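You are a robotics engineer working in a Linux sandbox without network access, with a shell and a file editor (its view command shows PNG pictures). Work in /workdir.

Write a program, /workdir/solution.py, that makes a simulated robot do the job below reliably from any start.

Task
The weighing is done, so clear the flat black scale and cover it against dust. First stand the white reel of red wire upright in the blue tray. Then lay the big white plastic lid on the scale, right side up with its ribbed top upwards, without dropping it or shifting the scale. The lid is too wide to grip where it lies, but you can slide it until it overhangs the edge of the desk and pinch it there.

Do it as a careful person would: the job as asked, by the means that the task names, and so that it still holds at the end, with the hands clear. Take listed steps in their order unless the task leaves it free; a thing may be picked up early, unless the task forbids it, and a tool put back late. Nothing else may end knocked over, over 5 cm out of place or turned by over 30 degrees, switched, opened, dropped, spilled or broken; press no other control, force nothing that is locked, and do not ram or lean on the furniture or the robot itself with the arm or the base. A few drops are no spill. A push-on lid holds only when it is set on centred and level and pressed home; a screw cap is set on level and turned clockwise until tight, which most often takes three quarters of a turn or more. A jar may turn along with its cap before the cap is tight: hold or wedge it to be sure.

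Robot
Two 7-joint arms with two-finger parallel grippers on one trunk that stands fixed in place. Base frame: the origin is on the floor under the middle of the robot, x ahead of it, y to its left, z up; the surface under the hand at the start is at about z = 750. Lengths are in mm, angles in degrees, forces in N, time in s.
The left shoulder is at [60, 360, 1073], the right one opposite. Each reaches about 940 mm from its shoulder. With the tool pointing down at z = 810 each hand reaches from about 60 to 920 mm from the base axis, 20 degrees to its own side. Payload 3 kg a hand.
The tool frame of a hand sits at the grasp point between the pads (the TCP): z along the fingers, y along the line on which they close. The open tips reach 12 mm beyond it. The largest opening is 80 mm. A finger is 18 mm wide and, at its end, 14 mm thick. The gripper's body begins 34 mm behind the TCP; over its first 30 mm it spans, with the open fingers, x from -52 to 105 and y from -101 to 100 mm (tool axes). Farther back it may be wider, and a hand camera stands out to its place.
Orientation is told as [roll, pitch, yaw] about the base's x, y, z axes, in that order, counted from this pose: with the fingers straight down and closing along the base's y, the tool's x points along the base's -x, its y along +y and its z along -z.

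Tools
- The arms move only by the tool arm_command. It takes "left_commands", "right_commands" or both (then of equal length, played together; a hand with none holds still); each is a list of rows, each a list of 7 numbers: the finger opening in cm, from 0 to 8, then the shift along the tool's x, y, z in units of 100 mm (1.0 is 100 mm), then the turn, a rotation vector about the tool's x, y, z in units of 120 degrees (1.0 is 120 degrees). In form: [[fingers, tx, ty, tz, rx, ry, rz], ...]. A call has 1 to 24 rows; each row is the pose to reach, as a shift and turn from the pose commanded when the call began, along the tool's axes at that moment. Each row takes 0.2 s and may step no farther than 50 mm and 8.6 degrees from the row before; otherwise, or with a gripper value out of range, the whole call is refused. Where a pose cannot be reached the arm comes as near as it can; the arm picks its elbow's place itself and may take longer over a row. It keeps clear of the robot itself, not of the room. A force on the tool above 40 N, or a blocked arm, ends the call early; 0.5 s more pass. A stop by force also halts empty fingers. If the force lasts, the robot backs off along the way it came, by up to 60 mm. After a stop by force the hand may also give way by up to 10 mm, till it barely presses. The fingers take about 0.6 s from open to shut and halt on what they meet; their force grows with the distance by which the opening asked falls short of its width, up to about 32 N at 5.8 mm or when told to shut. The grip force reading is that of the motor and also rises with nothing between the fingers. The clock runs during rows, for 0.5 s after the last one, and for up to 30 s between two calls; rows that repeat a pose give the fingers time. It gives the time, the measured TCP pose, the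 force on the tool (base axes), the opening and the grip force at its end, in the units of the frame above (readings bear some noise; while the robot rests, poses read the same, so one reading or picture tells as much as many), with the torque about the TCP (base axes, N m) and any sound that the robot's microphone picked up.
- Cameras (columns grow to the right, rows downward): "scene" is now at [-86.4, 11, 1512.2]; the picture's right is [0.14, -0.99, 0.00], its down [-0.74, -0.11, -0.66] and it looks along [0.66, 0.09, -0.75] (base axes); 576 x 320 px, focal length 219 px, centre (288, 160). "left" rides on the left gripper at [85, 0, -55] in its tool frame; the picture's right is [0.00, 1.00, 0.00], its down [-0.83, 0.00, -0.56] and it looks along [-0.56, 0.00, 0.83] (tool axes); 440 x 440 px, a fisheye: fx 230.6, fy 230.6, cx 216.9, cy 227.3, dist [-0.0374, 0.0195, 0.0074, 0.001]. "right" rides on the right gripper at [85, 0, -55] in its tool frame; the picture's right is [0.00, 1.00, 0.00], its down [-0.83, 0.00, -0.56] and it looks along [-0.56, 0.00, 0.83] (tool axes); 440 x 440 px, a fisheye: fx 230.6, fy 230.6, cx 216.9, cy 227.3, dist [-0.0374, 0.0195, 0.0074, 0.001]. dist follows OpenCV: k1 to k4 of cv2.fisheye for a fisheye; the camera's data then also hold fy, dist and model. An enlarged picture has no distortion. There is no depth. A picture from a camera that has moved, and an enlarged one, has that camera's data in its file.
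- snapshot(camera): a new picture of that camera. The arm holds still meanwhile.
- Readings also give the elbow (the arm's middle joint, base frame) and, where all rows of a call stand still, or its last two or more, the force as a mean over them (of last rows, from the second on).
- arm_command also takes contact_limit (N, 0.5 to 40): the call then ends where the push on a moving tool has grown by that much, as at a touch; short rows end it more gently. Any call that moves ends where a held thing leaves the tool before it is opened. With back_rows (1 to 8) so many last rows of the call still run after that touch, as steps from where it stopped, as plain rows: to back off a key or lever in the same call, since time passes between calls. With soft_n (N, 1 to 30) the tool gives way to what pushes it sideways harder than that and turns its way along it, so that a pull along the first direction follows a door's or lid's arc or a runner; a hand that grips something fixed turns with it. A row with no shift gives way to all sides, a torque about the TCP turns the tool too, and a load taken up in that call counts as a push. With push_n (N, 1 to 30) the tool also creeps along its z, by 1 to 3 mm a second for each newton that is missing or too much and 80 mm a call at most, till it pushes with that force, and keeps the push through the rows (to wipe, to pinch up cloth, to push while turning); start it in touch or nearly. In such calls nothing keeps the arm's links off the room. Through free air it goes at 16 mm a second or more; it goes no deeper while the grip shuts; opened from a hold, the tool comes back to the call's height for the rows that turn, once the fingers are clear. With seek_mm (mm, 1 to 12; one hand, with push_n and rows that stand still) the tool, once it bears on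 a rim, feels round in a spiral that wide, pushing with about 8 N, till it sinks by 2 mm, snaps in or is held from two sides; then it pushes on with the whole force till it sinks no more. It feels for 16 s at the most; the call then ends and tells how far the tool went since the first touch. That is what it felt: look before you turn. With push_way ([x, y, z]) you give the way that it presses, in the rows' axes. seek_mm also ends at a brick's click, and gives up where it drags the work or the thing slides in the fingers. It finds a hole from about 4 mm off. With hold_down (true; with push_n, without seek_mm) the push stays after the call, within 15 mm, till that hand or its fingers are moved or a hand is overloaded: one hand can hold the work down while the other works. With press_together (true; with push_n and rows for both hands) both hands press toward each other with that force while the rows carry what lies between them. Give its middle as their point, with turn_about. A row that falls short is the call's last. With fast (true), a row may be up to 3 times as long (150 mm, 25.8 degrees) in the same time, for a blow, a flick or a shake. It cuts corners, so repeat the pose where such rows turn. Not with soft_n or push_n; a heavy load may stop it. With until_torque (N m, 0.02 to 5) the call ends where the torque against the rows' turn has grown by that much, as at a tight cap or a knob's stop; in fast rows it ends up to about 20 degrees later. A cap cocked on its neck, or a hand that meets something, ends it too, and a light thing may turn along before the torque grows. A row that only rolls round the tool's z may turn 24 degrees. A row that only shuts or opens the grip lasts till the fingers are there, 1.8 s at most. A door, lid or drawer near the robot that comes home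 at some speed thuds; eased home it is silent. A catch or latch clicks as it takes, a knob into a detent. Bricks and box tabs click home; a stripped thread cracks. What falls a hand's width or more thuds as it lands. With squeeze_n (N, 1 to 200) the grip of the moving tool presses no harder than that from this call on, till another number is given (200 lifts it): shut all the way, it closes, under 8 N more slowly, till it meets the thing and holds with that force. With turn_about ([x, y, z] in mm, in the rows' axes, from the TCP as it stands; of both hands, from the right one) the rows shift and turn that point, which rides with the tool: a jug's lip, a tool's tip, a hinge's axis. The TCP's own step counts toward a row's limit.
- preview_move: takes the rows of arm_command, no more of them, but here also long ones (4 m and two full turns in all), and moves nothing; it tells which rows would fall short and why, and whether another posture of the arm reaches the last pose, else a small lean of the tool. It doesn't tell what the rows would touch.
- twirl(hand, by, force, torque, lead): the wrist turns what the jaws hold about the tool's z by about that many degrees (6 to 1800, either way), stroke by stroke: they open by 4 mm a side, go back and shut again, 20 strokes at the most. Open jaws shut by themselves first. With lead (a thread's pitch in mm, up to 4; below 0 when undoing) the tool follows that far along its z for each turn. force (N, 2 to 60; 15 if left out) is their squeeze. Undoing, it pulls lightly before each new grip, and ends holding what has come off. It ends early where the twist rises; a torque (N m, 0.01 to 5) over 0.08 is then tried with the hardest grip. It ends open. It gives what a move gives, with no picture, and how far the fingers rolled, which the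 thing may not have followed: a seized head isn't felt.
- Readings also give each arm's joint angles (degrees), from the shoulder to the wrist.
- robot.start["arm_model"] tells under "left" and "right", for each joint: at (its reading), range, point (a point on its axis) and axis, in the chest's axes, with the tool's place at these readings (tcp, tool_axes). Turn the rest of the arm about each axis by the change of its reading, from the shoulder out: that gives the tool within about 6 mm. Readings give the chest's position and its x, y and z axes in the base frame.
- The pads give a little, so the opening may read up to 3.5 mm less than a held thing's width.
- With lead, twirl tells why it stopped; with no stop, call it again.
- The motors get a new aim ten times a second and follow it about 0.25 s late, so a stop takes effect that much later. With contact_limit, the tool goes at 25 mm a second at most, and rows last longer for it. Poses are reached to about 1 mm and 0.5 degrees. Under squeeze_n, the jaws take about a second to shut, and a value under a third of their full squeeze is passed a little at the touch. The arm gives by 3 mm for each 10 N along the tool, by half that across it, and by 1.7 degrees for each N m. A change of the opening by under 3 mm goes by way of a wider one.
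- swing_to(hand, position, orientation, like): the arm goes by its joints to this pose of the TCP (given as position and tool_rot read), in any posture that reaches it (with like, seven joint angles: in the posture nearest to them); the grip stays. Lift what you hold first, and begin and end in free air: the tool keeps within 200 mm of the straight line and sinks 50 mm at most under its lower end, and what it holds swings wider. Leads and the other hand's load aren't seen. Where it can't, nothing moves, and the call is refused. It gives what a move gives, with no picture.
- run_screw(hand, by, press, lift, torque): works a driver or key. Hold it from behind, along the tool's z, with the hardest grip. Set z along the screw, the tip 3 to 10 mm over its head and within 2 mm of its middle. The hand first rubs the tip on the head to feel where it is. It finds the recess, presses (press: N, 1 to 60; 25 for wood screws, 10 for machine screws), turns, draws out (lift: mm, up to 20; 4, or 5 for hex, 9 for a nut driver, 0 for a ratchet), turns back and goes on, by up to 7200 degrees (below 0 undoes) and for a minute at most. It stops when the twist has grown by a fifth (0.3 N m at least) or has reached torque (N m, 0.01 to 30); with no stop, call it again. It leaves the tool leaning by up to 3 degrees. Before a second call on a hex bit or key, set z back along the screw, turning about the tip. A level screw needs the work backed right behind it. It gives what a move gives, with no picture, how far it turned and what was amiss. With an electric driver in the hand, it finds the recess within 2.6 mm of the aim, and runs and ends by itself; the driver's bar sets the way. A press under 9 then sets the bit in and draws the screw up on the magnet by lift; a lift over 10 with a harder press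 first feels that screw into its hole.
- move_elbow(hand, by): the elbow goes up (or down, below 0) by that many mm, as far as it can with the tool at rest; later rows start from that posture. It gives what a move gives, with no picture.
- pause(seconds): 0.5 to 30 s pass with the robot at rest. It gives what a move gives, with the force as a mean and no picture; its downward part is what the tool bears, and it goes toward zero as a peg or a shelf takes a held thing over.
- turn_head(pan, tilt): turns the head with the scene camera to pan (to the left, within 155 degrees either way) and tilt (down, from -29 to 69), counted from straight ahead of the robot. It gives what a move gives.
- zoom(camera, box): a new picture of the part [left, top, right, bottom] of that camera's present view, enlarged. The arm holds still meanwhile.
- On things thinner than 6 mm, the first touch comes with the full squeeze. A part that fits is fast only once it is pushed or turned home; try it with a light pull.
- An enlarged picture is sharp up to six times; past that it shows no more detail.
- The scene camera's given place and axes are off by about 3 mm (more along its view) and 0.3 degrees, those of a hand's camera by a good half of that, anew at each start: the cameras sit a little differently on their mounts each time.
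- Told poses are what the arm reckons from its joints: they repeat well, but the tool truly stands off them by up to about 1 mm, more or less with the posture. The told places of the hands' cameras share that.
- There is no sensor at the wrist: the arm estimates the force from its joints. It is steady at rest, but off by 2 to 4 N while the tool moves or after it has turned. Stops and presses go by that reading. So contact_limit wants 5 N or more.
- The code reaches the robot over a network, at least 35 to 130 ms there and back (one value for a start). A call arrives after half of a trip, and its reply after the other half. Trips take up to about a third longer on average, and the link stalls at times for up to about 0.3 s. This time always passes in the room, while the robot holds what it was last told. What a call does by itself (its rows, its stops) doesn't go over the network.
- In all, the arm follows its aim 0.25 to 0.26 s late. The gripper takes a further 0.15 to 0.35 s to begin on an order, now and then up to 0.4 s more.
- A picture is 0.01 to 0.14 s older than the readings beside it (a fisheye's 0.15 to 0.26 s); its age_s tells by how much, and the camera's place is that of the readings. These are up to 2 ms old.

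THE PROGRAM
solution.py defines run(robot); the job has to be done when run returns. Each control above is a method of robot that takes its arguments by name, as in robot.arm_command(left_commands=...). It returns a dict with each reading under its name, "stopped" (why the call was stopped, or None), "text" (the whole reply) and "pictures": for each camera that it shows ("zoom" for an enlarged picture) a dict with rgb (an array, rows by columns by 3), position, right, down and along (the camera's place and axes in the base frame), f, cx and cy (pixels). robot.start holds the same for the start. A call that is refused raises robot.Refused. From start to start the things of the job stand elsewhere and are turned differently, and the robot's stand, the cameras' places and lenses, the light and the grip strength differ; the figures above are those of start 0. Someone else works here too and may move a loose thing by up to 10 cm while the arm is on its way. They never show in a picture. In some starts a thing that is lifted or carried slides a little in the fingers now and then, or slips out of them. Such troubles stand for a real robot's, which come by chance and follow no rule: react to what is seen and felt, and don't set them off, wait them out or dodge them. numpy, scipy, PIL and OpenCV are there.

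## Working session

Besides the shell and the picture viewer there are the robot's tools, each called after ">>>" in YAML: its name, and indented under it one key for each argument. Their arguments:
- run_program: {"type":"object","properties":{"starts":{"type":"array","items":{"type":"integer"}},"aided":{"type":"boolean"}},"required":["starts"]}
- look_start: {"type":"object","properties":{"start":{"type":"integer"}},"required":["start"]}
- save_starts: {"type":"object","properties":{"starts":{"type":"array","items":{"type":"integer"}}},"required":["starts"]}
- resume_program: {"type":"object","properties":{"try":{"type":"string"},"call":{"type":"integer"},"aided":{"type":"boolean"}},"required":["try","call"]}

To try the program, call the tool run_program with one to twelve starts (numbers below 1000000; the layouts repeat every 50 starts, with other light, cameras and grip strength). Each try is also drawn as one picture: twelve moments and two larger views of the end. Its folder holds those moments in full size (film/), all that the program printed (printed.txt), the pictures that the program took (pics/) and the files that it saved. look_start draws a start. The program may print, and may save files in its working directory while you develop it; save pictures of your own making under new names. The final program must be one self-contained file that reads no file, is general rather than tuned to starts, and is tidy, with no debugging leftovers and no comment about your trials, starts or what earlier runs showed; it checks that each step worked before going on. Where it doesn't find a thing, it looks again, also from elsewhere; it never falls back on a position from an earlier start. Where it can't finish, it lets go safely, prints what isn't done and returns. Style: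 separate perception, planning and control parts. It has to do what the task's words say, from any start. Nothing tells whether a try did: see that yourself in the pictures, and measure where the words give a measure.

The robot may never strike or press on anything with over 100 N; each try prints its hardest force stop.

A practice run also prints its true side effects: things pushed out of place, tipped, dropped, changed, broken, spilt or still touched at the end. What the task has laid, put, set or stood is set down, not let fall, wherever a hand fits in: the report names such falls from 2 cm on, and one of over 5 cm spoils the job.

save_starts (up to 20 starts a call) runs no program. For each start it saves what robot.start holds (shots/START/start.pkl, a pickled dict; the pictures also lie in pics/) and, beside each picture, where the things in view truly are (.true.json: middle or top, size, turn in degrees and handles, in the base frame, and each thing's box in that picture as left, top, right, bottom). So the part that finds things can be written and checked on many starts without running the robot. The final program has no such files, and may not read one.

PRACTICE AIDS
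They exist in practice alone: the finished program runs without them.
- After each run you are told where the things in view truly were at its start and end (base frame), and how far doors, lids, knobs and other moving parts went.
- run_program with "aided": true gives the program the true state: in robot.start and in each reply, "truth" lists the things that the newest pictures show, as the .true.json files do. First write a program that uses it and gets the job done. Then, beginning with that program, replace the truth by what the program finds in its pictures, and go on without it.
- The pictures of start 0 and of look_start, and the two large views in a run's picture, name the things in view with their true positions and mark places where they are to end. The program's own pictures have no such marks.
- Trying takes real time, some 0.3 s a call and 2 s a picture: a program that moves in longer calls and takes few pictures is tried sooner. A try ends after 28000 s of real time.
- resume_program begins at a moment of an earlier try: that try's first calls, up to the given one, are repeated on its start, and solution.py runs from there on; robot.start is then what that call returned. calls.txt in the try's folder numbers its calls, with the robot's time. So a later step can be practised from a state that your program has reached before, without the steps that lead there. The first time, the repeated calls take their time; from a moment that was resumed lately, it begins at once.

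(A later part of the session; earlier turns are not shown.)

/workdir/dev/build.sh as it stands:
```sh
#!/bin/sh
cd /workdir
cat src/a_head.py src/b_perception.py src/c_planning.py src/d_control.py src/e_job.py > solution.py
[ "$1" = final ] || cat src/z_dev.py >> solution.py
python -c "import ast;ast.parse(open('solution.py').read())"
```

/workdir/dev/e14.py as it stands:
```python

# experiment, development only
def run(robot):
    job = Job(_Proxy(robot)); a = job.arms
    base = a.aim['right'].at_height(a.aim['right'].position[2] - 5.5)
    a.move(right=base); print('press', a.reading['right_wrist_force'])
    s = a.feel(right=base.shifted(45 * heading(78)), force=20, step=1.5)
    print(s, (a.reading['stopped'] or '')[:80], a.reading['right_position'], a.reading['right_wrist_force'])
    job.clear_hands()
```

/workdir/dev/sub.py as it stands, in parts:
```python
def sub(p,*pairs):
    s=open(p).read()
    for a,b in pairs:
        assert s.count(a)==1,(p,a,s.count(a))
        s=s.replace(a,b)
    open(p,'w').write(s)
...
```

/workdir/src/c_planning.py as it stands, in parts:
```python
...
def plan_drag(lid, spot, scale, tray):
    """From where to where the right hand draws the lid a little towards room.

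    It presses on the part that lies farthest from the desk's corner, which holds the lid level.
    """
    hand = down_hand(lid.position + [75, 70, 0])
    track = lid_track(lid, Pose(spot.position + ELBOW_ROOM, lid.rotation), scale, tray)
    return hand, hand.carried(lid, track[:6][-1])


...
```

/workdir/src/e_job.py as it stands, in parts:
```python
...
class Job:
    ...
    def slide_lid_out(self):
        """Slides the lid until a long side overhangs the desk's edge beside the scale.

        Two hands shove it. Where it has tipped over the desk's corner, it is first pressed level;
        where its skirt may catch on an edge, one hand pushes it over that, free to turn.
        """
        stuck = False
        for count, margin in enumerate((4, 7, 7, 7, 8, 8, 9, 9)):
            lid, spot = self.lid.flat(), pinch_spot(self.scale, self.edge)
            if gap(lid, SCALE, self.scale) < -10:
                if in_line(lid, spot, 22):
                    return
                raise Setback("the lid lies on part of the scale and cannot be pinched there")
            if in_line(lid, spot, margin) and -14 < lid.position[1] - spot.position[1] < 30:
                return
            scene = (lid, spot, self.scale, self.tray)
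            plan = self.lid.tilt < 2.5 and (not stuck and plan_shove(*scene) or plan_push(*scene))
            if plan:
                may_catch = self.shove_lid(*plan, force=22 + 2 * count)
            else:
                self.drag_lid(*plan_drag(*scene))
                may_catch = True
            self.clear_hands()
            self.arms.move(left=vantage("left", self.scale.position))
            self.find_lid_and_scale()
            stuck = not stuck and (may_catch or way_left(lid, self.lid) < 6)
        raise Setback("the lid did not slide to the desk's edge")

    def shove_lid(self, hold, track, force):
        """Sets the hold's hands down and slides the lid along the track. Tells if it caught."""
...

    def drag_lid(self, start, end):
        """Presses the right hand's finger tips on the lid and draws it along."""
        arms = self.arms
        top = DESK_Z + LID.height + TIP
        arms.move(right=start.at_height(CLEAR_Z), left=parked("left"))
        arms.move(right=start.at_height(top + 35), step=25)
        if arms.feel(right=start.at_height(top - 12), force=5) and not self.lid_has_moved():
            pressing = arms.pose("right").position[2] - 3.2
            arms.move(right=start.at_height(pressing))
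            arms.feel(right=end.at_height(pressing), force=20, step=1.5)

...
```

>>> resume_program:
  try: "055_start34"
  call: 40
  aided: true

```text
start 34: the program ran to its end; ended at 73 s after 3 calls; force stops 0; side effects: none; picture: runs/062_start34/film.png
truly, at the start (base frame, mm): red wire reel middle [610.0, 252.0, 791.0], turned -90.0 degrees; blue board tray top [890.0, 0.0, 752.0], turned -90.0 degrees; box lid middle [561.0, -196.0, 760.0], turned 91.0 degrees; parts scale middle [610.0, 270.0, 759.0], turned -180.0 degrees; parts scale tare button middle [555.0, 356.0, 769.0], slid to -0.0 (shut 0.0, open 2.0)
truly, at the end (base frame, mm): red wire reel middle [881.0, -5.0, 775.0], turned -114.0 degrees; blue board tray top [890.0, 0.0, 752.0], turned -90.0 degrees; box lid middle [564.0, -191.0, 761.0], turned 91.0 degrees; parts scale middle [610.0, 270.0, 759.0], turned 180.0 degrees; blue board tray middle [890.0, 0.0, 761.0], turned -90.0 degrees; supply lead plug middle [820.0, 165.0, 753.0], turned -90.0 degrees; parts scale tare button middle [555.0, 356.0, 769.0], slid to -0.0 (shut 0.0, open 2.0); driver power lead middle [1021.0, -8.0, 752.0]; number 4 gate lead middle [1023.0, -10.0, 752.0]; driver board middle [1040.0, -155.0, 760.0], turned 92.0 degrees; number 2 gate lead middle [1033.0, -9.0, 753.0]; number 3 gate lead middle [1038.0, -4.0, 753.0]; number 1 gate lead middle [1042.0, 0.0, 752.0]; pliers middle [743.0, 518.0, 758.0], turned -84.0 degrees
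truly, parts that move: parts scale tare button slides from 0 (shut) to 2 (open) mm: -0 at the start, -0 to -0 on the way, -0 at the end
press [-1.0, -1.1, 9.3]
True stopped in row 15 (right hand): the force on the tool changed by as much as was  [641.6, -113.7, 781.7] [0.3, -1.3, -0.2]
```

```bash
cd /workdir; dev/build.sh; sed 's/- 5.5/+ 1.3/' dev/e14.py >> solution.py
```

```text
(no output)
```

>>> resume_program:
  try: "055_start272"
  call: 37
  aided: true

```text
start 272: the program ran to its end; ended at 70 s after 4 calls; force stops 0; side effects: none; picture: runs/063_start272/film.png
truly, at the start (base frame, mm): red wire reel middle [560.0, 152.0, 791.0], turned -90.0 degrees; blue board tray top [840.0, -100.0, 752.0], turned -90.0 degrees; box lid middle [508.0, -289.0, 761.0], turned 89.0 degrees; parts scale middle [560.0, 170.0, 759.0], turned 180.0 degrees; parts scale tare button middle [505.0, 256.0, 769.0], slid to -0.0 (shut 0.0, open 2.0); blue board tray middle [840.0, -100.0, 761.0], turned -90.0 degrees
truly, at the end (base frame, mm): red wire reel middle [840.0, -102.0, 775.0], turned -117.0 degrees; blue board tray top [840.0, -100.0, 752.0], turned -90.0 degrees; box lid middle [517.0, -273.0, 762.0], turned 89.0 degrees; parts scale middle [560.0, 170.0, 759.0], turned 180.0 degrees; blue board tray middle [840.0, -100.0, 761.0], turned -90.0 degrees; supply lead plug middle [770.0, 65.0, 753.0], turned -90.0 degrees; number 4 gate lead middle [973.0, -110.0, 752.0]; number 2 gate lead middle [983.0, -109.0, 753.0]; driver board middle [990.0, -255.0, 760.0], turned 91.0 degrees; number 3 gate lead middle [988.0, -104.0, 753.0]; number 1 gate lead middle [992.0, -100.0, 752.0]; pliers middle [693.0, 418.0, 758.0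], turned -84.0 degrees; parts scale tare button middle [505.0, 256.0, 769.0], slid to -0.0 (shut 0.0, open 2.0); black supply lead middle [887.0, 122.0, 752.0]; red supply lead middle [894.0, 116.0, 752.0]
truly, parts that move: parts scale tare button slides from 0 (shut) to 2 (open) mm: -0 at the start, -0 to -0 on the way, -0 at the end
press [1.7, 1.8, 5.2]
False  [594.3, -174.7, 781.8] [2.6, 0.4, 1.0]
```

>>> resume_program:
  try: "055_start322"
  call: 37
  aided: true

```text
start 322: the program ran to its end; ended at 69 s after 4 calls; force stops 0; side effects: none; picture: runs/064_start322/film.png
truly, at the start (base frame, mm): red wire reel middle [560.0, 152.0, 791.0], turned -90.0 degrees; blue board tray top [840.0, -100.0, 752.0], turned -90.0 degrees; box lid middle [508.0, -289.0, 761.0], turned 89.0 degrees; parts scale middle [560.0, 170.0, 759.0], turned 180.0 degrees; parts scale tare button middle [505.0, 256.0, 769.0], slid to -0.0 (shut 0.0, open 2.0); pliers middle [693.0, 418.0, 758.0], turned -84.0 degrees; bench supply current limit knob middle [896.0, 245.0, 812.0], turned to 135.0 degrees (shut 0.0, open 270.0); bench supply voltage knob middle [896.0, 196.0, 812.0], turned to 0.0 degrees (shut 0.0, open 270.0); cross screwdriver middle [845.0, 380.0, 765.0], turned -86.0 degrees; kit tester function knob middle [921.0, 329.0, 808.0], turned to 0.0 degrees (shut 0.0, open 270.0); black supply lead middle [887.0, 122.0, 752.0]; red supply lead middle [894.0, 116.0, 752.0]
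truly, at the end (base frame, mm): red wire reel middle [838.0, -99.0, 775.0], turned -117.0 degrees; blue board tray top [840.0, -100.0, 752.0], turned -90.0 degrees; box lid middle [517.0, -271.0, 762.0], turned 89.0 degrees; parts scale middle [560.0, 170.0, 759.0], turned 180.0 degrees; blue board tray middle [840.0, -100.0, 761.0], turned -90.0 degrees; supply lead plug middle [770.0, 65.0, 753.0], turned -90.0 degrees; number 4 gate lead middle [973.0, -110.0, 752.0]; number 2 gate lead middle [983.0, -109.0, 753.0]; number 3 gate lead middle [988.0, -104.0, 753.0]; driver board middle [990.0, -255.0, 760.0], turned 91.0 degrees; number 1 gate lead middle [992.0, -100.0, 752.0]; pliers middle [693.0, 418.0, 758.0], turned -84.0 degrees; parts scale tare button middle [505.0, 256.0, 769.0], slid to -0.0 (shut 0.0, open 2.0); black supply lead middle [887.0, 122.0, 752.0]; red supply lead middle [894.0, 116.0, 752.0]
truly, parts that move: parts scale tare button slides from 0 (shut) to 2 (open) mm: -0 at the start, -0 to -0 on the way, -0 at the end; bench supply current limit knob turns from 0 (shut) to 270 (open) degrees: 135 at the start, 135 to 135 on the way, 135 at the end; bench supply voltage knob turns from 0 (shut) to 270 (open) degrees: 0 at the start, 0 to 0 on the way, 0 at the end; kit tester function knob turns from 0 (shut) to 270 (open) degrees: 0 at the start, 0 to 0 on the way, 0 at the end
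press [0.0, -2.6, 4.4]
False  [592.6, -173.0, 781.8] [-1.2, -0.6, 6.7]
```

>>> resume_program:
  try: "055_start34"
  call: 40
  aided: true

```text
start 34: the program ran to its end; ended at 76 s after 4 calls; force stops 0; side effects: none; picture: runs/065_start34/film.png
truly, at the start (base frame, mm): red wire reel middle [610.0, 252.0, 791.0], turned -90.0 degrees; blue board tray top [890.0, 0.0, 752.0], turned -90.0 degrees; box lid middle [561.0, -196.0, 760.0], turned 91.0 degrees; parts scale middle [610.0, 270.0, 759.0], turned -180.0 degrees; parts scale tare button middle [555.0, 356.0, 769.0], slid to -0.0 (shut 0.0, open 2.0)
truly, at the end (base frame, mm): red wire reel middle [881.0, -5.0, 775.0], turned -114.0 degrees; blue board tray top [890.0, 0.0, 752.0], turned -90.0 degrees; box lid middle [570.0, -179.0, 762.0], turned 92.0 degrees; parts scale middle [610.0, 270.0, 759.0], turned 180.0 degrees; blue board tray middle [890.0, 0.0, 761.0], turned -90.0 degrees; supply lead plug middle [820.0, 165.0, 753.0], turned -90.0 degrees; parts scale tare button middle [555.0, 356.0, 769.0], slid to -0.0 (shut 0.0, open 2.0); number 4 gate lead middle [1023.0, -10.0, 752.0]; number 2 gate lead middle [1033.0, -9.0, 753.0]; driver board middle [1040.0, -155.0, 760.0], turned 92.0 degrees; number 3 gate lead middle [1038.0, -4.0, 753.0]; number 1 gate lead middle [1042.0, 0.0, 752.0]; black supply lead middle [937.0, 222.0, 752.0]; red supply lead middle [944.0, 216.0, 752.0]; pliers middle [743.0, 518.0, 758.0], turned -84.0 degrees
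truly, parts that move: parts scale tare button slides from 0 (shut) to 2 (open) mm: -0 at the start, -0 to -0 on the way, -0 at the end
press [1.7, 0.0, 3.1]
False  [648.1, -79.4, 781.8] [-1.1, -2.5, 7.0]
```

```bash
cd /workdir; python - <<'E'
exec(open('dev/sub.py').read())
sub('src/c_planning.py',("track[:6][-1]","track[:8][-1]"))
sub('src/e_job.py',
('''        Two hands shove it. Where it has tipped over the desk's corner, it is first pressed level;
        where its skirt may catch on an edge, one hand pushes it over that, free to turn.
''','''        Two hands shove it. If it has tipped over the desk's corner, one first drags it back;
        if it is cramped or its skirt catches, one pushes it on. Each further try is a bit firmer.
'''),
('''            if plan:
                may_catch = self.shove_lid(*plan, force=22 + 2 * count)
            else:
                self.drag_lid(*plan_drag(*scene))
                may_catch = True
''','''            caught = False
            if plan:
                caught = self.shove_lid(*plan, force=22 + 2 * count)
            else:
                self.drag_lid(*plan_drag(*scene), press=2 + 0.3 * count)
'''),
('''(may_catch or way_left''','''(caught or way_left'''),
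('''    def drag_lid(self, start, end):
        """Presses the right hand's finger tips on the lid and draws it along."""
''','''    def drag_lid(self, start, end, press):
        """Sets the right hand's finger tips on the lid, press mm past the touch, and draws it."""
'''),
('''.position[2] - 3.2''','''.position[2] - press'''))
E
dev/build.sh; awk 'length>100{print FILENAME": "FNR}' src/[a-e]*.py; sed -n '/def slide_lid_out/,/def lid_has_moved/p' src/e_job.py
```

```text
    def slide_lid_out(self):
        """Slides the lid until a long side overhangs the desk's edge beside the scale.

        Two hands shove it. If it has tipped over the desk's corner, one first drags it back;
        if it is cramped or its skirt catches, one pushes it on. Each further try is a bit firmer.
        """
        stuck = False
        for count, margin in enumerate((4, 7, 7, 7, 8, 8, 9, 9)):
            lid, spot = self.lid.flat(), pinch_spot(self.scale, self.edge)
            if gap(lid, SCALE, self.scale) < -10:
                if in_line(lid, spot, 22):
                    return
                raise Setback("the lid lies on part of the scale and cannot be pinched there")
            if in_line(lid, spot, margin) and -14 < lid.position[1] - spot.position[1] < 30:
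                return
            scene = (lid, spot, self.scale, self.tray)
            plan = self.lid.tilt < 2.5 and (not stuck and plan_shove(*scene) or plan_push(*scene))
            caught = False
            if plan:
                caught = self.shove_lid(*plan, force=22 + 2 * count)
            else:
                self.drag_lid(*plan_drag(*scene), press=2 + 0.3 * count)
            self.clear_hands()
            self.arms.move(left=vantage("left", self.scale.position))
            self.find_lid_and_scale()
            stuck = not stuck and (caught or way_left(lid, self.lid) < 6)
        raise Setback("the lid did not slide to the desk's edge")

    def shove_lid(self, hold, track, force):
        """Sets the hold's hands down and slides the lid along the track. Tells if it caught."""
        arms, paths = self.arms, hold.paths(track)
        landings = {hand: path[0] for hand, path in paths.items()}
        arms.opening.update(dict.fromkeys(paths, hold.opening))
        arms.move(**{hand: landings[hand].at_height(CLEAR_Z) if hand in paths else parked(hand)
                     for hand in SHOULDERS})
        arms.move(**{hand: pose.shifted(35 * UP) for hand, pose in landings.items()}, step=25)
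        if self.lid_has_moved() or arms.feel(**landings, force=8, step=5) or self.lid_has_moved():
            return False
        arms.move(**{hand: path[1] for hand, path in paths.items()}, step=4, settle=0)
        leader = next(iter(paths))
        try:
            caught = arms.trace({hand: path[2:-1] + 2 * path[-2:-1]
                                 for hand, path in paths.items()}, force)
        finally:
            self.lid = self.lid.carried(paths[leader][1], arms.aim[leader])
        arms.move(**{hand: path[-1].carried(path[-2], arms.aim[hand])
                     for hand, path in paths.items()}, step=5, settle=0)
        return caught

    def drag_lid(self, start, end, press):
        """Sets the right hand's finger tips on the lid, press mm past the touch, and draws it."""
        arms = self.arms
        top = DESK_Z + LID.height + TIP
        arms.move(right=start.at_height(CLEAR_Z), left=parked("left"))
        arms.move(right=start.at_height(top + 35), step=25)
        if arms.feel(right=start.at_height(top - 12), force=5) and not self.lid_has_moved():
            pressing = arms.pose("right").position[2] - press
            arms.move(right=start.at_height(pressing))
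            arms.feel(right=end.at_height(pressing), force=20, step=1.5)

    def lid_has_moved(self):
```

>>> run_program:
  starts: [372,422,472,234,284,334]
  aided: false

```text
start 372: the program ran to its end; ended at 265 s after 144 calls; force stops 0; side effects: none; picture: runs/066_start372/film.png
truly, at the start (base frame, mm): red wire reel middle [560.0, 152.0, 791.0], turned -90.0 degrees; blue board tray top [840.0, -100.0, 752.0], turned -90.0 degrees; box lid middle [508.0, -289.0, 761.0], turned 89.0 degrees; parts scale middle [560.0, 170.0, 759.0], turned 180.0 degrees; parts scale tare button middle [505.0, 256.0, 769.0], slid to -0.0 (shut 0.0, open 2.0); pliers middle [693.0, 418.0, 758.0], turned -84.0 degrees; bench supply current limit knob middle [896.0, 245.0, 812.0], turned to 135.0 degrees (shut 0.0, open 270.0); bench supply voltage knob middle [896.0, 196.0, 812.0], turned to 0.0 degrees (shut 0.0, open 270.0); cross screwdriver middle [845.0, 380.0, 765.0], turned -86.0 degrees; kit tester function knob middle [921.0, 329.0, 808.0], turned to 0.0 degrees (shut 0.0, open 270.0); blue board tray middle [840.0, -100.0, 761.0], turned -90.0 degrees
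truly, at the end (base frame, mm): red wire reel middle [842.0, -99.0, 775.0], turned -117.0 degrees; blue board tray top [840.0, -100.0, 752.0], turned -90.0 degrees; box lid middle [555.0, 143.0, 764.0], turned 90.0 degrees; blue board tray middle [840.0, -100.0, 761.0], turned -90.0 degrees; supply lead plug middle [770.0, 65.0, 753.0], turned -90.0 degrees; driver power lead middle [971.0, -108.0, 752.0]; number 4 gate lead middle [973.0, -110.0, 752.0]; number 2 gate lead middle [983.0, -109.0, 753.0]; number 3 gate lead middle [988.0, -104.0, 753.0]; number 1 gate lead middle [992.0, -100.0, 752.0]; 4A gate lead plug middle [997.0, -202.0, 753.0], turned -110.0 degrees; red plug middle [1006.0, -63.0, 753.0], turned 122.0 degrees; 2A gate lead plug middle [1013.0, -178.0, 753.0], turned 52.0 degrees; green plug middle [941.0, -310.0, 753.0], turned -53.0 degrees; 3A gate lead plug middle [1010.0, -197.0, 753.0], turned -133.0 degrees; driver board middle [990.0, -255.0, 760.0], turned 91.0 degrees
truly, parts that move: parts scale tare button slides from 0 (shut) to 2 (open) mm: -0 at the start, -0 to 0.1 on the way, 0.1 at the end; bench supply current limit knob turns from 0 (shut) to 270 (open) degrees: 135 at the start, 135 to 135 on the way, 135 at the end; bench supply voltage knob turns from 0 (shut) to 270 (open) degrees: 0 at the start, 0 to 0 on the way, 0 at the end; kit tester function knob turns from 0 (shut) to 270 (open) degrees: 0 at the start, 0 to 0 on the way, 0 at the end; bench supply power button slides from 0 (shut) to 2 (open) mm: -0 at the start, -0 to -0 on the way, -0 at the end
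Done: the reel stands in the tray and the lid covers the scale.

start 422: the program ran to its end; ended at 249 s after 131 calls; force stops 0; side effects: none; picture: runs/066_start422/film.png
truly, at the start (base frame, mm): red wire reel middle [560.0, 152.0, 791.0], turned -90.0 degrees; blue board tray top [840.0, -100.0, 752.0], turned -90.0 degrees; box lid middle [508.0, -289.0, 761.0], turned 89.0 degrees; parts scale middle [560.0, 170.0, 759.0], turned 180.0 degrees; parts scale tare button middle [505.0, 256.0, 769.0], slid to -0.0 (shut 0.0, open 2.0); pliers middle [693.0, 418.0, 758.0], turned -84.0 degrees; bench supply voltage knob middle [896.0, 196.0, 812.0], turned to 0.0 degrees (shut 0.0, open 270.0); bench supply current limit knob middle [896.0, 245.0, 812.0], turned to 135.0 degrees (shut 0.0, open 270.0); cross screwdriver middle [845.0, 380.0, 765.0], turned -86.0 degrees; black supply lead middle [887.0, 122.0, 752.0]; kit tester function knob middle [921.0, 329.0, 808.0], turned to 0.0 degrees (shut 0.0, open 270.0); red supply lead middle [894.0, 116.0, 752.0]
truly, at the end (base frame, mm): red wire reel middle [843.0, -99.0, 775.0], turned -117.0 degrees; blue board tray top [840.0, -100.0, 752.0], turned -90.0 degrees; box lid middle [558.0, 142.0, 764.0], turned 90.0 degrees; blue board tray middle [840.0, -100.0, 761.0], turned -90.0 degrees; supply lead plug middle [770.0, 65.0, 753.0], turned -90.0 degrees; driver power lead middle [971.0, -108.0, 752.0]; number 4 gate lead middle [973.0, -110.0, 752.0]; number 2 gate lead middle [983.0, -109.0, 753.0]; number 3 gate lead middle [988.0, -104.0, 753.0]; number 1 gate lead middle [992.0, -100.0, 752.0]; 4A gate lead plug middle [997.0, -202.0, 753.0], turned -110.0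 degrees; red plug middle [1006.0, -63.0, 753.0], turned 122.0 degrees; 2A gate lead plug middle [1013.0, -178.0, 753.0], turned 52.0 degrees; green plug middle [941.0, -310.0, 753.0], turned -53.0 degrees; 3A gate lead plug middle [1010.0, -197.0, 753.0], turned -133.0 degrees; driver board middle [990.0, -255.0, 760.0], turned 91.0 degrees
truly, parts that move: parts scale tare button slides from 0 (shut) to 2 (open) mm: -0 at the start, -0 to 0.1 on the way, 0.1 at the end; bench supply voltage knob turns from 0 (shut) to 270 (open) degrees: 0 at the start, 0 to 0 on the way, 0 at the end; bench supply current limit knob turns from 0 (shut) to 270 (open) degrees: 135 at the start, 135 to 135 on the way, 135 at the end; kit tester function knob turns from 0 (shut) to 270 (open) degrees: 0 at the start, 0 to 0 on the way, 0 at the end; bench supply power button slides from 0 (shut) to 2 (open) mm: -0 at the start, -0 to -0 on the way, -0 at the end; pulse rate knob turns from 0 (shut) to 270 (open) degrees: 0 at the start, 0 to 0 on the way, 0 at the end
Done: the reel stands in the tray and the lid covers the scale.

start 472: the program ran to its end; ended at 239 s after 131 calls; force stops 0; side effects: none; picture: runs/066_start472/film.png
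truly, at the start (base frame, mm): red wire reel middle [560.0, 152.0, 791.0], turned -90.0 degrees; blue board tray top [840.0, -100.0, 752.0], turned -90.0 degrees; box lid middle [508.0, -289.0, 761.0], turned 89.0 degrees; parts scale middle [560.0, 170.0, 759.0], turned 180.0 degrees; parts scale tare button middle [505.0, 256.0, 769.0], slid to -0.0 (shut 0.0, open 2.0); bench supply voltage knob middle [896.0, 196.0, 812.0], turned to 0.0 degrees (shut 0.0, open 270.0); bench supply current limit knob middle [896.0, 245.0, 812.0], turned to 135.0 degrees (shut 0.0, open 270.0); blue board tray middle [840.0, -100.0, 761.0], turned -90.0 degrees; pliers middle [693.0, 418.0, 758.0], turned -84.0 degrees; black supply lead middle [887.0, 122.0, 752.0]; kit tester function knob middle [921.0, 329.0, 808.0], turned to 0.0 degrees (shut 0.0, open 270.0); red supply lead middle [894.0, 116.0, 752.0]
truly, at the end (base frame, mm): red wire reel middle [839.0, -100.0, 775.0], turned -117.0 degrees; blue board tray top [840.0, -100.0, 752.0], turned -90.0 degrees; box lid middle [554.0, 142.0, 764.0], turned 90.0 degrees; blue board tray middle [840.0, -100.0, 761.0], turned -90.0 degrees; supply lead plug middle [770.0, 65.0, 753.0], turned -90.0 degrees; driver power lead middle [971.0, -108.0, 752.0]; number 4 gate lead middle [973.0, -110.0, 752.0]; number 2 gate lead middle [983.0, -109.0, 753.0]; number 3 gate lead middle [988.0, -104.0, 753.0]; number 1 gate lead middle [992.0, -100.0, 752.0]; 4A gate lead plug middle [997.0, -202.0, 753.0], turned -110.0 degrees; red plug middle [1006.0, -63.0, 753.0], turned 122.0 degrees; green plug middle [941.0, -310.0, 753.0], turned -53.0 degrees; 2A gate lead plug middle [1013.0, -178.0, 753.0], turned 52.0 degrees;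 3A gate lead plug middle [1010.0, -197.0, 753.0], turned -133.0 degrees; driver board middle [990.0, -255.0, 760.0], turned 91.0 degrees
truly, parts that move: parts scale tare button slides from 0 (shut) to 2 (open) mm: -0 at the start, -0 to 0.2 on the way, 0.2 at the end; bench supply voltage knob turns from 0 (shut) to 270 (open) degrees: 0 at the start, 0 to 0 on the way, 0 at the end; bench supply current limit knob turns from 0 (shut) to 270 (open) degrees: 135 at the start, 135 to 135 on the way, 135 at the end; kit tester function knob turns from 0 (shut) to 270 (open) degrees: 0 at the start, 0 to 0 on the way, 0 at the end; bench supply power button slides from 0 (shut) to 2 (open) mm: -0 at the start, -0 to -0 on the way, -0 at the end; pulse rate knob turns from 0 (shut) to 270 (open) degrees: 0 at the start, 0 to 0 on the way, 0 at the end
Done: the reel stands in the tray and the lid covers the scale.

start 234: the program ran to its end; ended at 246 s after 131 calls; force stops 0; side effects: none; picture: runs/066_start234/film.png
truly, at the start (base frame, mm): red wire reel middle [610.0, 252.0, 791.0], turned -90.0 degrees; blue board tray top [890.0, 0.0, 752.0], turned -90.0 degrees; box lid middle [561.0, -196.0, 760.0], turned 91.0 degrees; parts scale middle [610.0, 270.0, 759.0], turned 180.0 degrees; parts scale tare button middle [555.0, 356.0, 769.0], slid to -0.0 (shut 0.0, open 2.0); pliers middle [743.0, 518.0, 758.0], turned -84.0 degrees
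truly, at the end (base frame, mm): red wire reel middle [882.0, -5.0, 775.0], turned -115.0 degrees; blue board tray top [890.0, 0.0, 752.0], turned -90.0 degrees; box lid middle [605.0, 241.0, 764.0], turned 90.0 degrees; blue board tray middle [890.0, 0.0, 761.0], turned -90.0 degrees; supply lead plug middle [820.0, 165.0, 753.0], turned -90.0 degrees; driver power lead middle [1021.0, -8.0, 752.0]; number 4 gate lead middle [1023.0, -10.0, 752.0]; number 2 gate lead middle [1033.0, -9.0, 753.0]; number 3 gate lead middle [1038.0, -4.0, 753.0]; number 1 gate lead middle [1042.0, 0.0, 752.0]; 4A gate lead plug middle [1047.0, -103.0, 753.0], turned -110.0 degrees; green plug middle [991.0, -210.0, 753.0], turned -53.0 degrees; driver board middle [1040.0, -155.0, 760.0], turned 91.0 degrees; 2A gate lead plug middle [1063.0, -78.0, 753.0], turned 52.0 degrees; 3A gate lead plug middle [1060.0, -97.0, 753.0], turned -133.0 degrees; red plug middle [1056.0, 37.0, 753.0], turned 122.0 degrees
truly, parts that move: parts scale tare button slides from 0 (shut) to 2 (open) mm: -0 at the start, -0 to 0.2 on the way, 0.2 at the end; bench supply voltage knob turns from 0 (shut) to 270 (open) degrees: 0 at the start, 0 to 0 on the way, 0 at the end; bench supply current limit knob turns from 0 (shut) to 270 (open) degrees: 135 at the start, 135 to 135 on the way, 135 at the end; kit tester function knob turns from 0 (shut) to 270 (open) degrees: 0 at the start, 0 to 0 on the way, 0 at the end; bench supply power button slides from 0 (shut) to 2 (open) mm: -0 at the start, -0 to -0 on the way, -0 at the end; pulse rate knob turns from 0 (shut) to 270 (open) degrees: 0 at the start, 0 to 0 on the way, 0 at the end
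Done: the reel stands in the tray and the lid covers the scale.

start 284: the program ran to its end; ended at 279 s after 145 calls; force stops 0; side effects: none; picture: runs/066_start284/film.png
truly, at the start (base frame, mm): red wire reel middle [610.0, 252.0, 791.0], turned -90.0 degrees; blue board tray top [890.0, 0.0, 752.0], turned -90.0 degrees; box lid middle [561.0, -196.0, 760.0], turned 91.0 degrees; parts scale middle [610.0, 270.0, 759.0], turned 180.0 degrees; parts scale tare button middle [555.0, 356.0, 769.0], slid to -0.0 (shut 0.0, open 2.0); pliers middle [743.0, 518.0, 758.0], turned -84.0 degrees; blue board tray middle [890.0, 0.0, 761.0], turned -90.0 degrees; bench supply current limit knob middle [946.0, 345.0, 812.0], turned to 135.0 degrees (shut 0.0, open 270.0); bench supply voltage knob middle [946.0, 296.0, 812.0], turned to 0.0 degrees (shut 0.0, open 270.0)
truly, at the end (base frame, mm): red wire reel middle [883.0, -2.0, 775.0], turned -114.0 degrees; blue board tray top [890.0, 0.0, 752.0], turned -90.0 degrees; box lid middle [606.0, 243.0, 764.0], turned 90.0 degrees; blue board tray middle [890.0, 0.0, 761.0], turned -90.0 degrees; supply lead plug middle [820.0, 165.0, 753.0], turned -90.0 degrees; driver power lead middle [1021.0, -8.0, 752.0]; number 4 gate lead middle [1023.0, -10.0, 752.0]; number 2 gate lead middle [1033.0, -9.0, 753.0]; number 3 gate lead middle [1038.0, -4.0, 753.0]; number 1 gate lead middle [1042.0, 0.0, 752.0]; 4A gate lead plug middle [1047.0, -103.0, 753.0], turned -110.0 degrees; green plug middle [991.0, -210.0, 753.0], turned -53.0 degrees; driver board middle [1040.0, -155.0, 760.0], turned 91.0 degrees; 2A gate lead plug middle [1063.0, -78.0, 753.0], turned 52.0 degrees; 3A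 gate lead plug middle [1060.0, -97.0, 753.0], turned -133.0 degrees; red plug middle [1056.0, 37.0, 753.0], turned 122.0 degrees
truly, parts that move: parts scale tare button slides from 0 (shut) to 2 (open) mm: -0 at the start, -0 to 0.1 on the way, 0.1 at the end; bench supply current limit knob turns from 0 (shut) to 270 (open) degrees: 135 at the start, 135 to 135 on the way, 135 at the end; bench supply voltage knob turns from 0 (shut) to 270 (open) degrees: 0 at the start, 0 to 0 on the way, 0 at the end; kit tester function knob turns from 0 (shut) to 270 (open) degrees: 0 at the start, 0 to 0 on the way, 0 at the end; bench supply power button slides from 0 (shut) to 2 (open) mm: -0 at the start, -0 to -0 on the way, -0 at the end; pulse rate knob turns from 0 (shut) to 270 (open) degrees: 0 at the start, 0 to 0 on the way, 0 at the end
Done: the reel stands in the tray and the lid covers the scale.

start 334: the program ran to its end; ended at 249 s after 131 calls; force stops 0; side effects: none; picture: runs/066_start334/film.png
truly, at the start (base frame, mm): red wire reel middle [610.0, 252.0, 791.0], turned -90.0 degrees; blue board tray top [890.0, 0.0, 752.0], turned -90.0 degrees; box lid middle [561.0, -196.0, 760.0], turned 91.0 degrees; parts scale middle [610.0, 270.0, 759.0], turned 180.0 degrees; parts scale tare button middle [555.0, 356.0, 769.0], slid to -0.0 (shut 0.0, open 2.0)
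truly, at the end (base frame, mm): red wire reel middle [880.0, -5.0, 775.0], turned -115.0 degrees; blue board tray top [890.0, 0.0, 752.0], turned -90.0 degrees; box lid middle [611.0, 244.0, 764.0], turned 90.0 degrees; blue board tray middle [890.0, 0.0, 761.0], turned -90.0 degrees; supply lead plug middle [820.0, 165.0, 753.0], turned -90.0 degrees; driver power lead middle [1021.0, -8.0, 752.0]; number 4 gate lead middle [1023.0, -10.0, 752.0]; number 2 gate lead middle [1033.0, -9.0, 753.0]; number 3 gate lead middle [1038.0, -4.0, 753.0]; number 1 gate lead middle [1042.0, 0.0, 752.0]; 4A gate lead plug middle [1047.0, -103.0, 753.0], turned -110.0 degrees; green plug middle [991.0, -210.0, 753.0], turned -53.0 degrees; driver board middle [1040.0, -155.0, 760.0], turned 91.0 degrees; 2A gate lead plug middle [1063.0, -78.0, 753.0], turned 52.0 degrees; 3A gate lead plug middle [1060.0, -97.0, 753.0], turned -133.0 degrees; red plug middle [1056.0, 37.0, 753.0], turned 122.0 degrees
truly, parts that move: parts scale tare button slides from 0 (shut) to 2 (open) mm: -0 at the start, -0 to 0.2 on the way, 0.2 at the end; bench supply voltage knob turns from 0 (shut) to 270 (open) degrees: 0 at the start, 0 to 0 on the way, 0 at the end; bench supply current limit knob turns from 0 (shut) to 270 (open) degrees: 135 at the start, 135 to 135 on the way, 135 at the end; kit tester function knob turns from 0 (shut) to 270 (open) degrees: 0 at the start, 0 to 0 on the way, 0 at the end; bench supply power button slides from 0 (shut) to 2 (open) mm: -0 at the start, -0 to -0 on the way, -0 at the end
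Done: the reel stands in the tray and the lid covers the scale.
```

```bash
cd /workdir && cat dev/build.sh && dev/build.sh final && wc solution.py && awk 'length>100' solution.py | wc -l && grep -n -i -E "truth|open\(|pickle|dev|debug|imwrite|\.save|start [0-9]" solution.py | head -20
```

```text
#!/bin/sh
cd /workdir
cat src/a_head.py src/b_perception.py src/c_planning.py src/d_control.py src/e_job.py > solution.py
[ "$1" = final ] || cat src/z_dev.py >> solution.py
python -c "import ast;ast.parse(open('solution.py').read())"
 1335  6998 60975 solution.py
0
860:    def ease_open(self, hand, opening):
1259:            arms.ease_open("right", 48)
```

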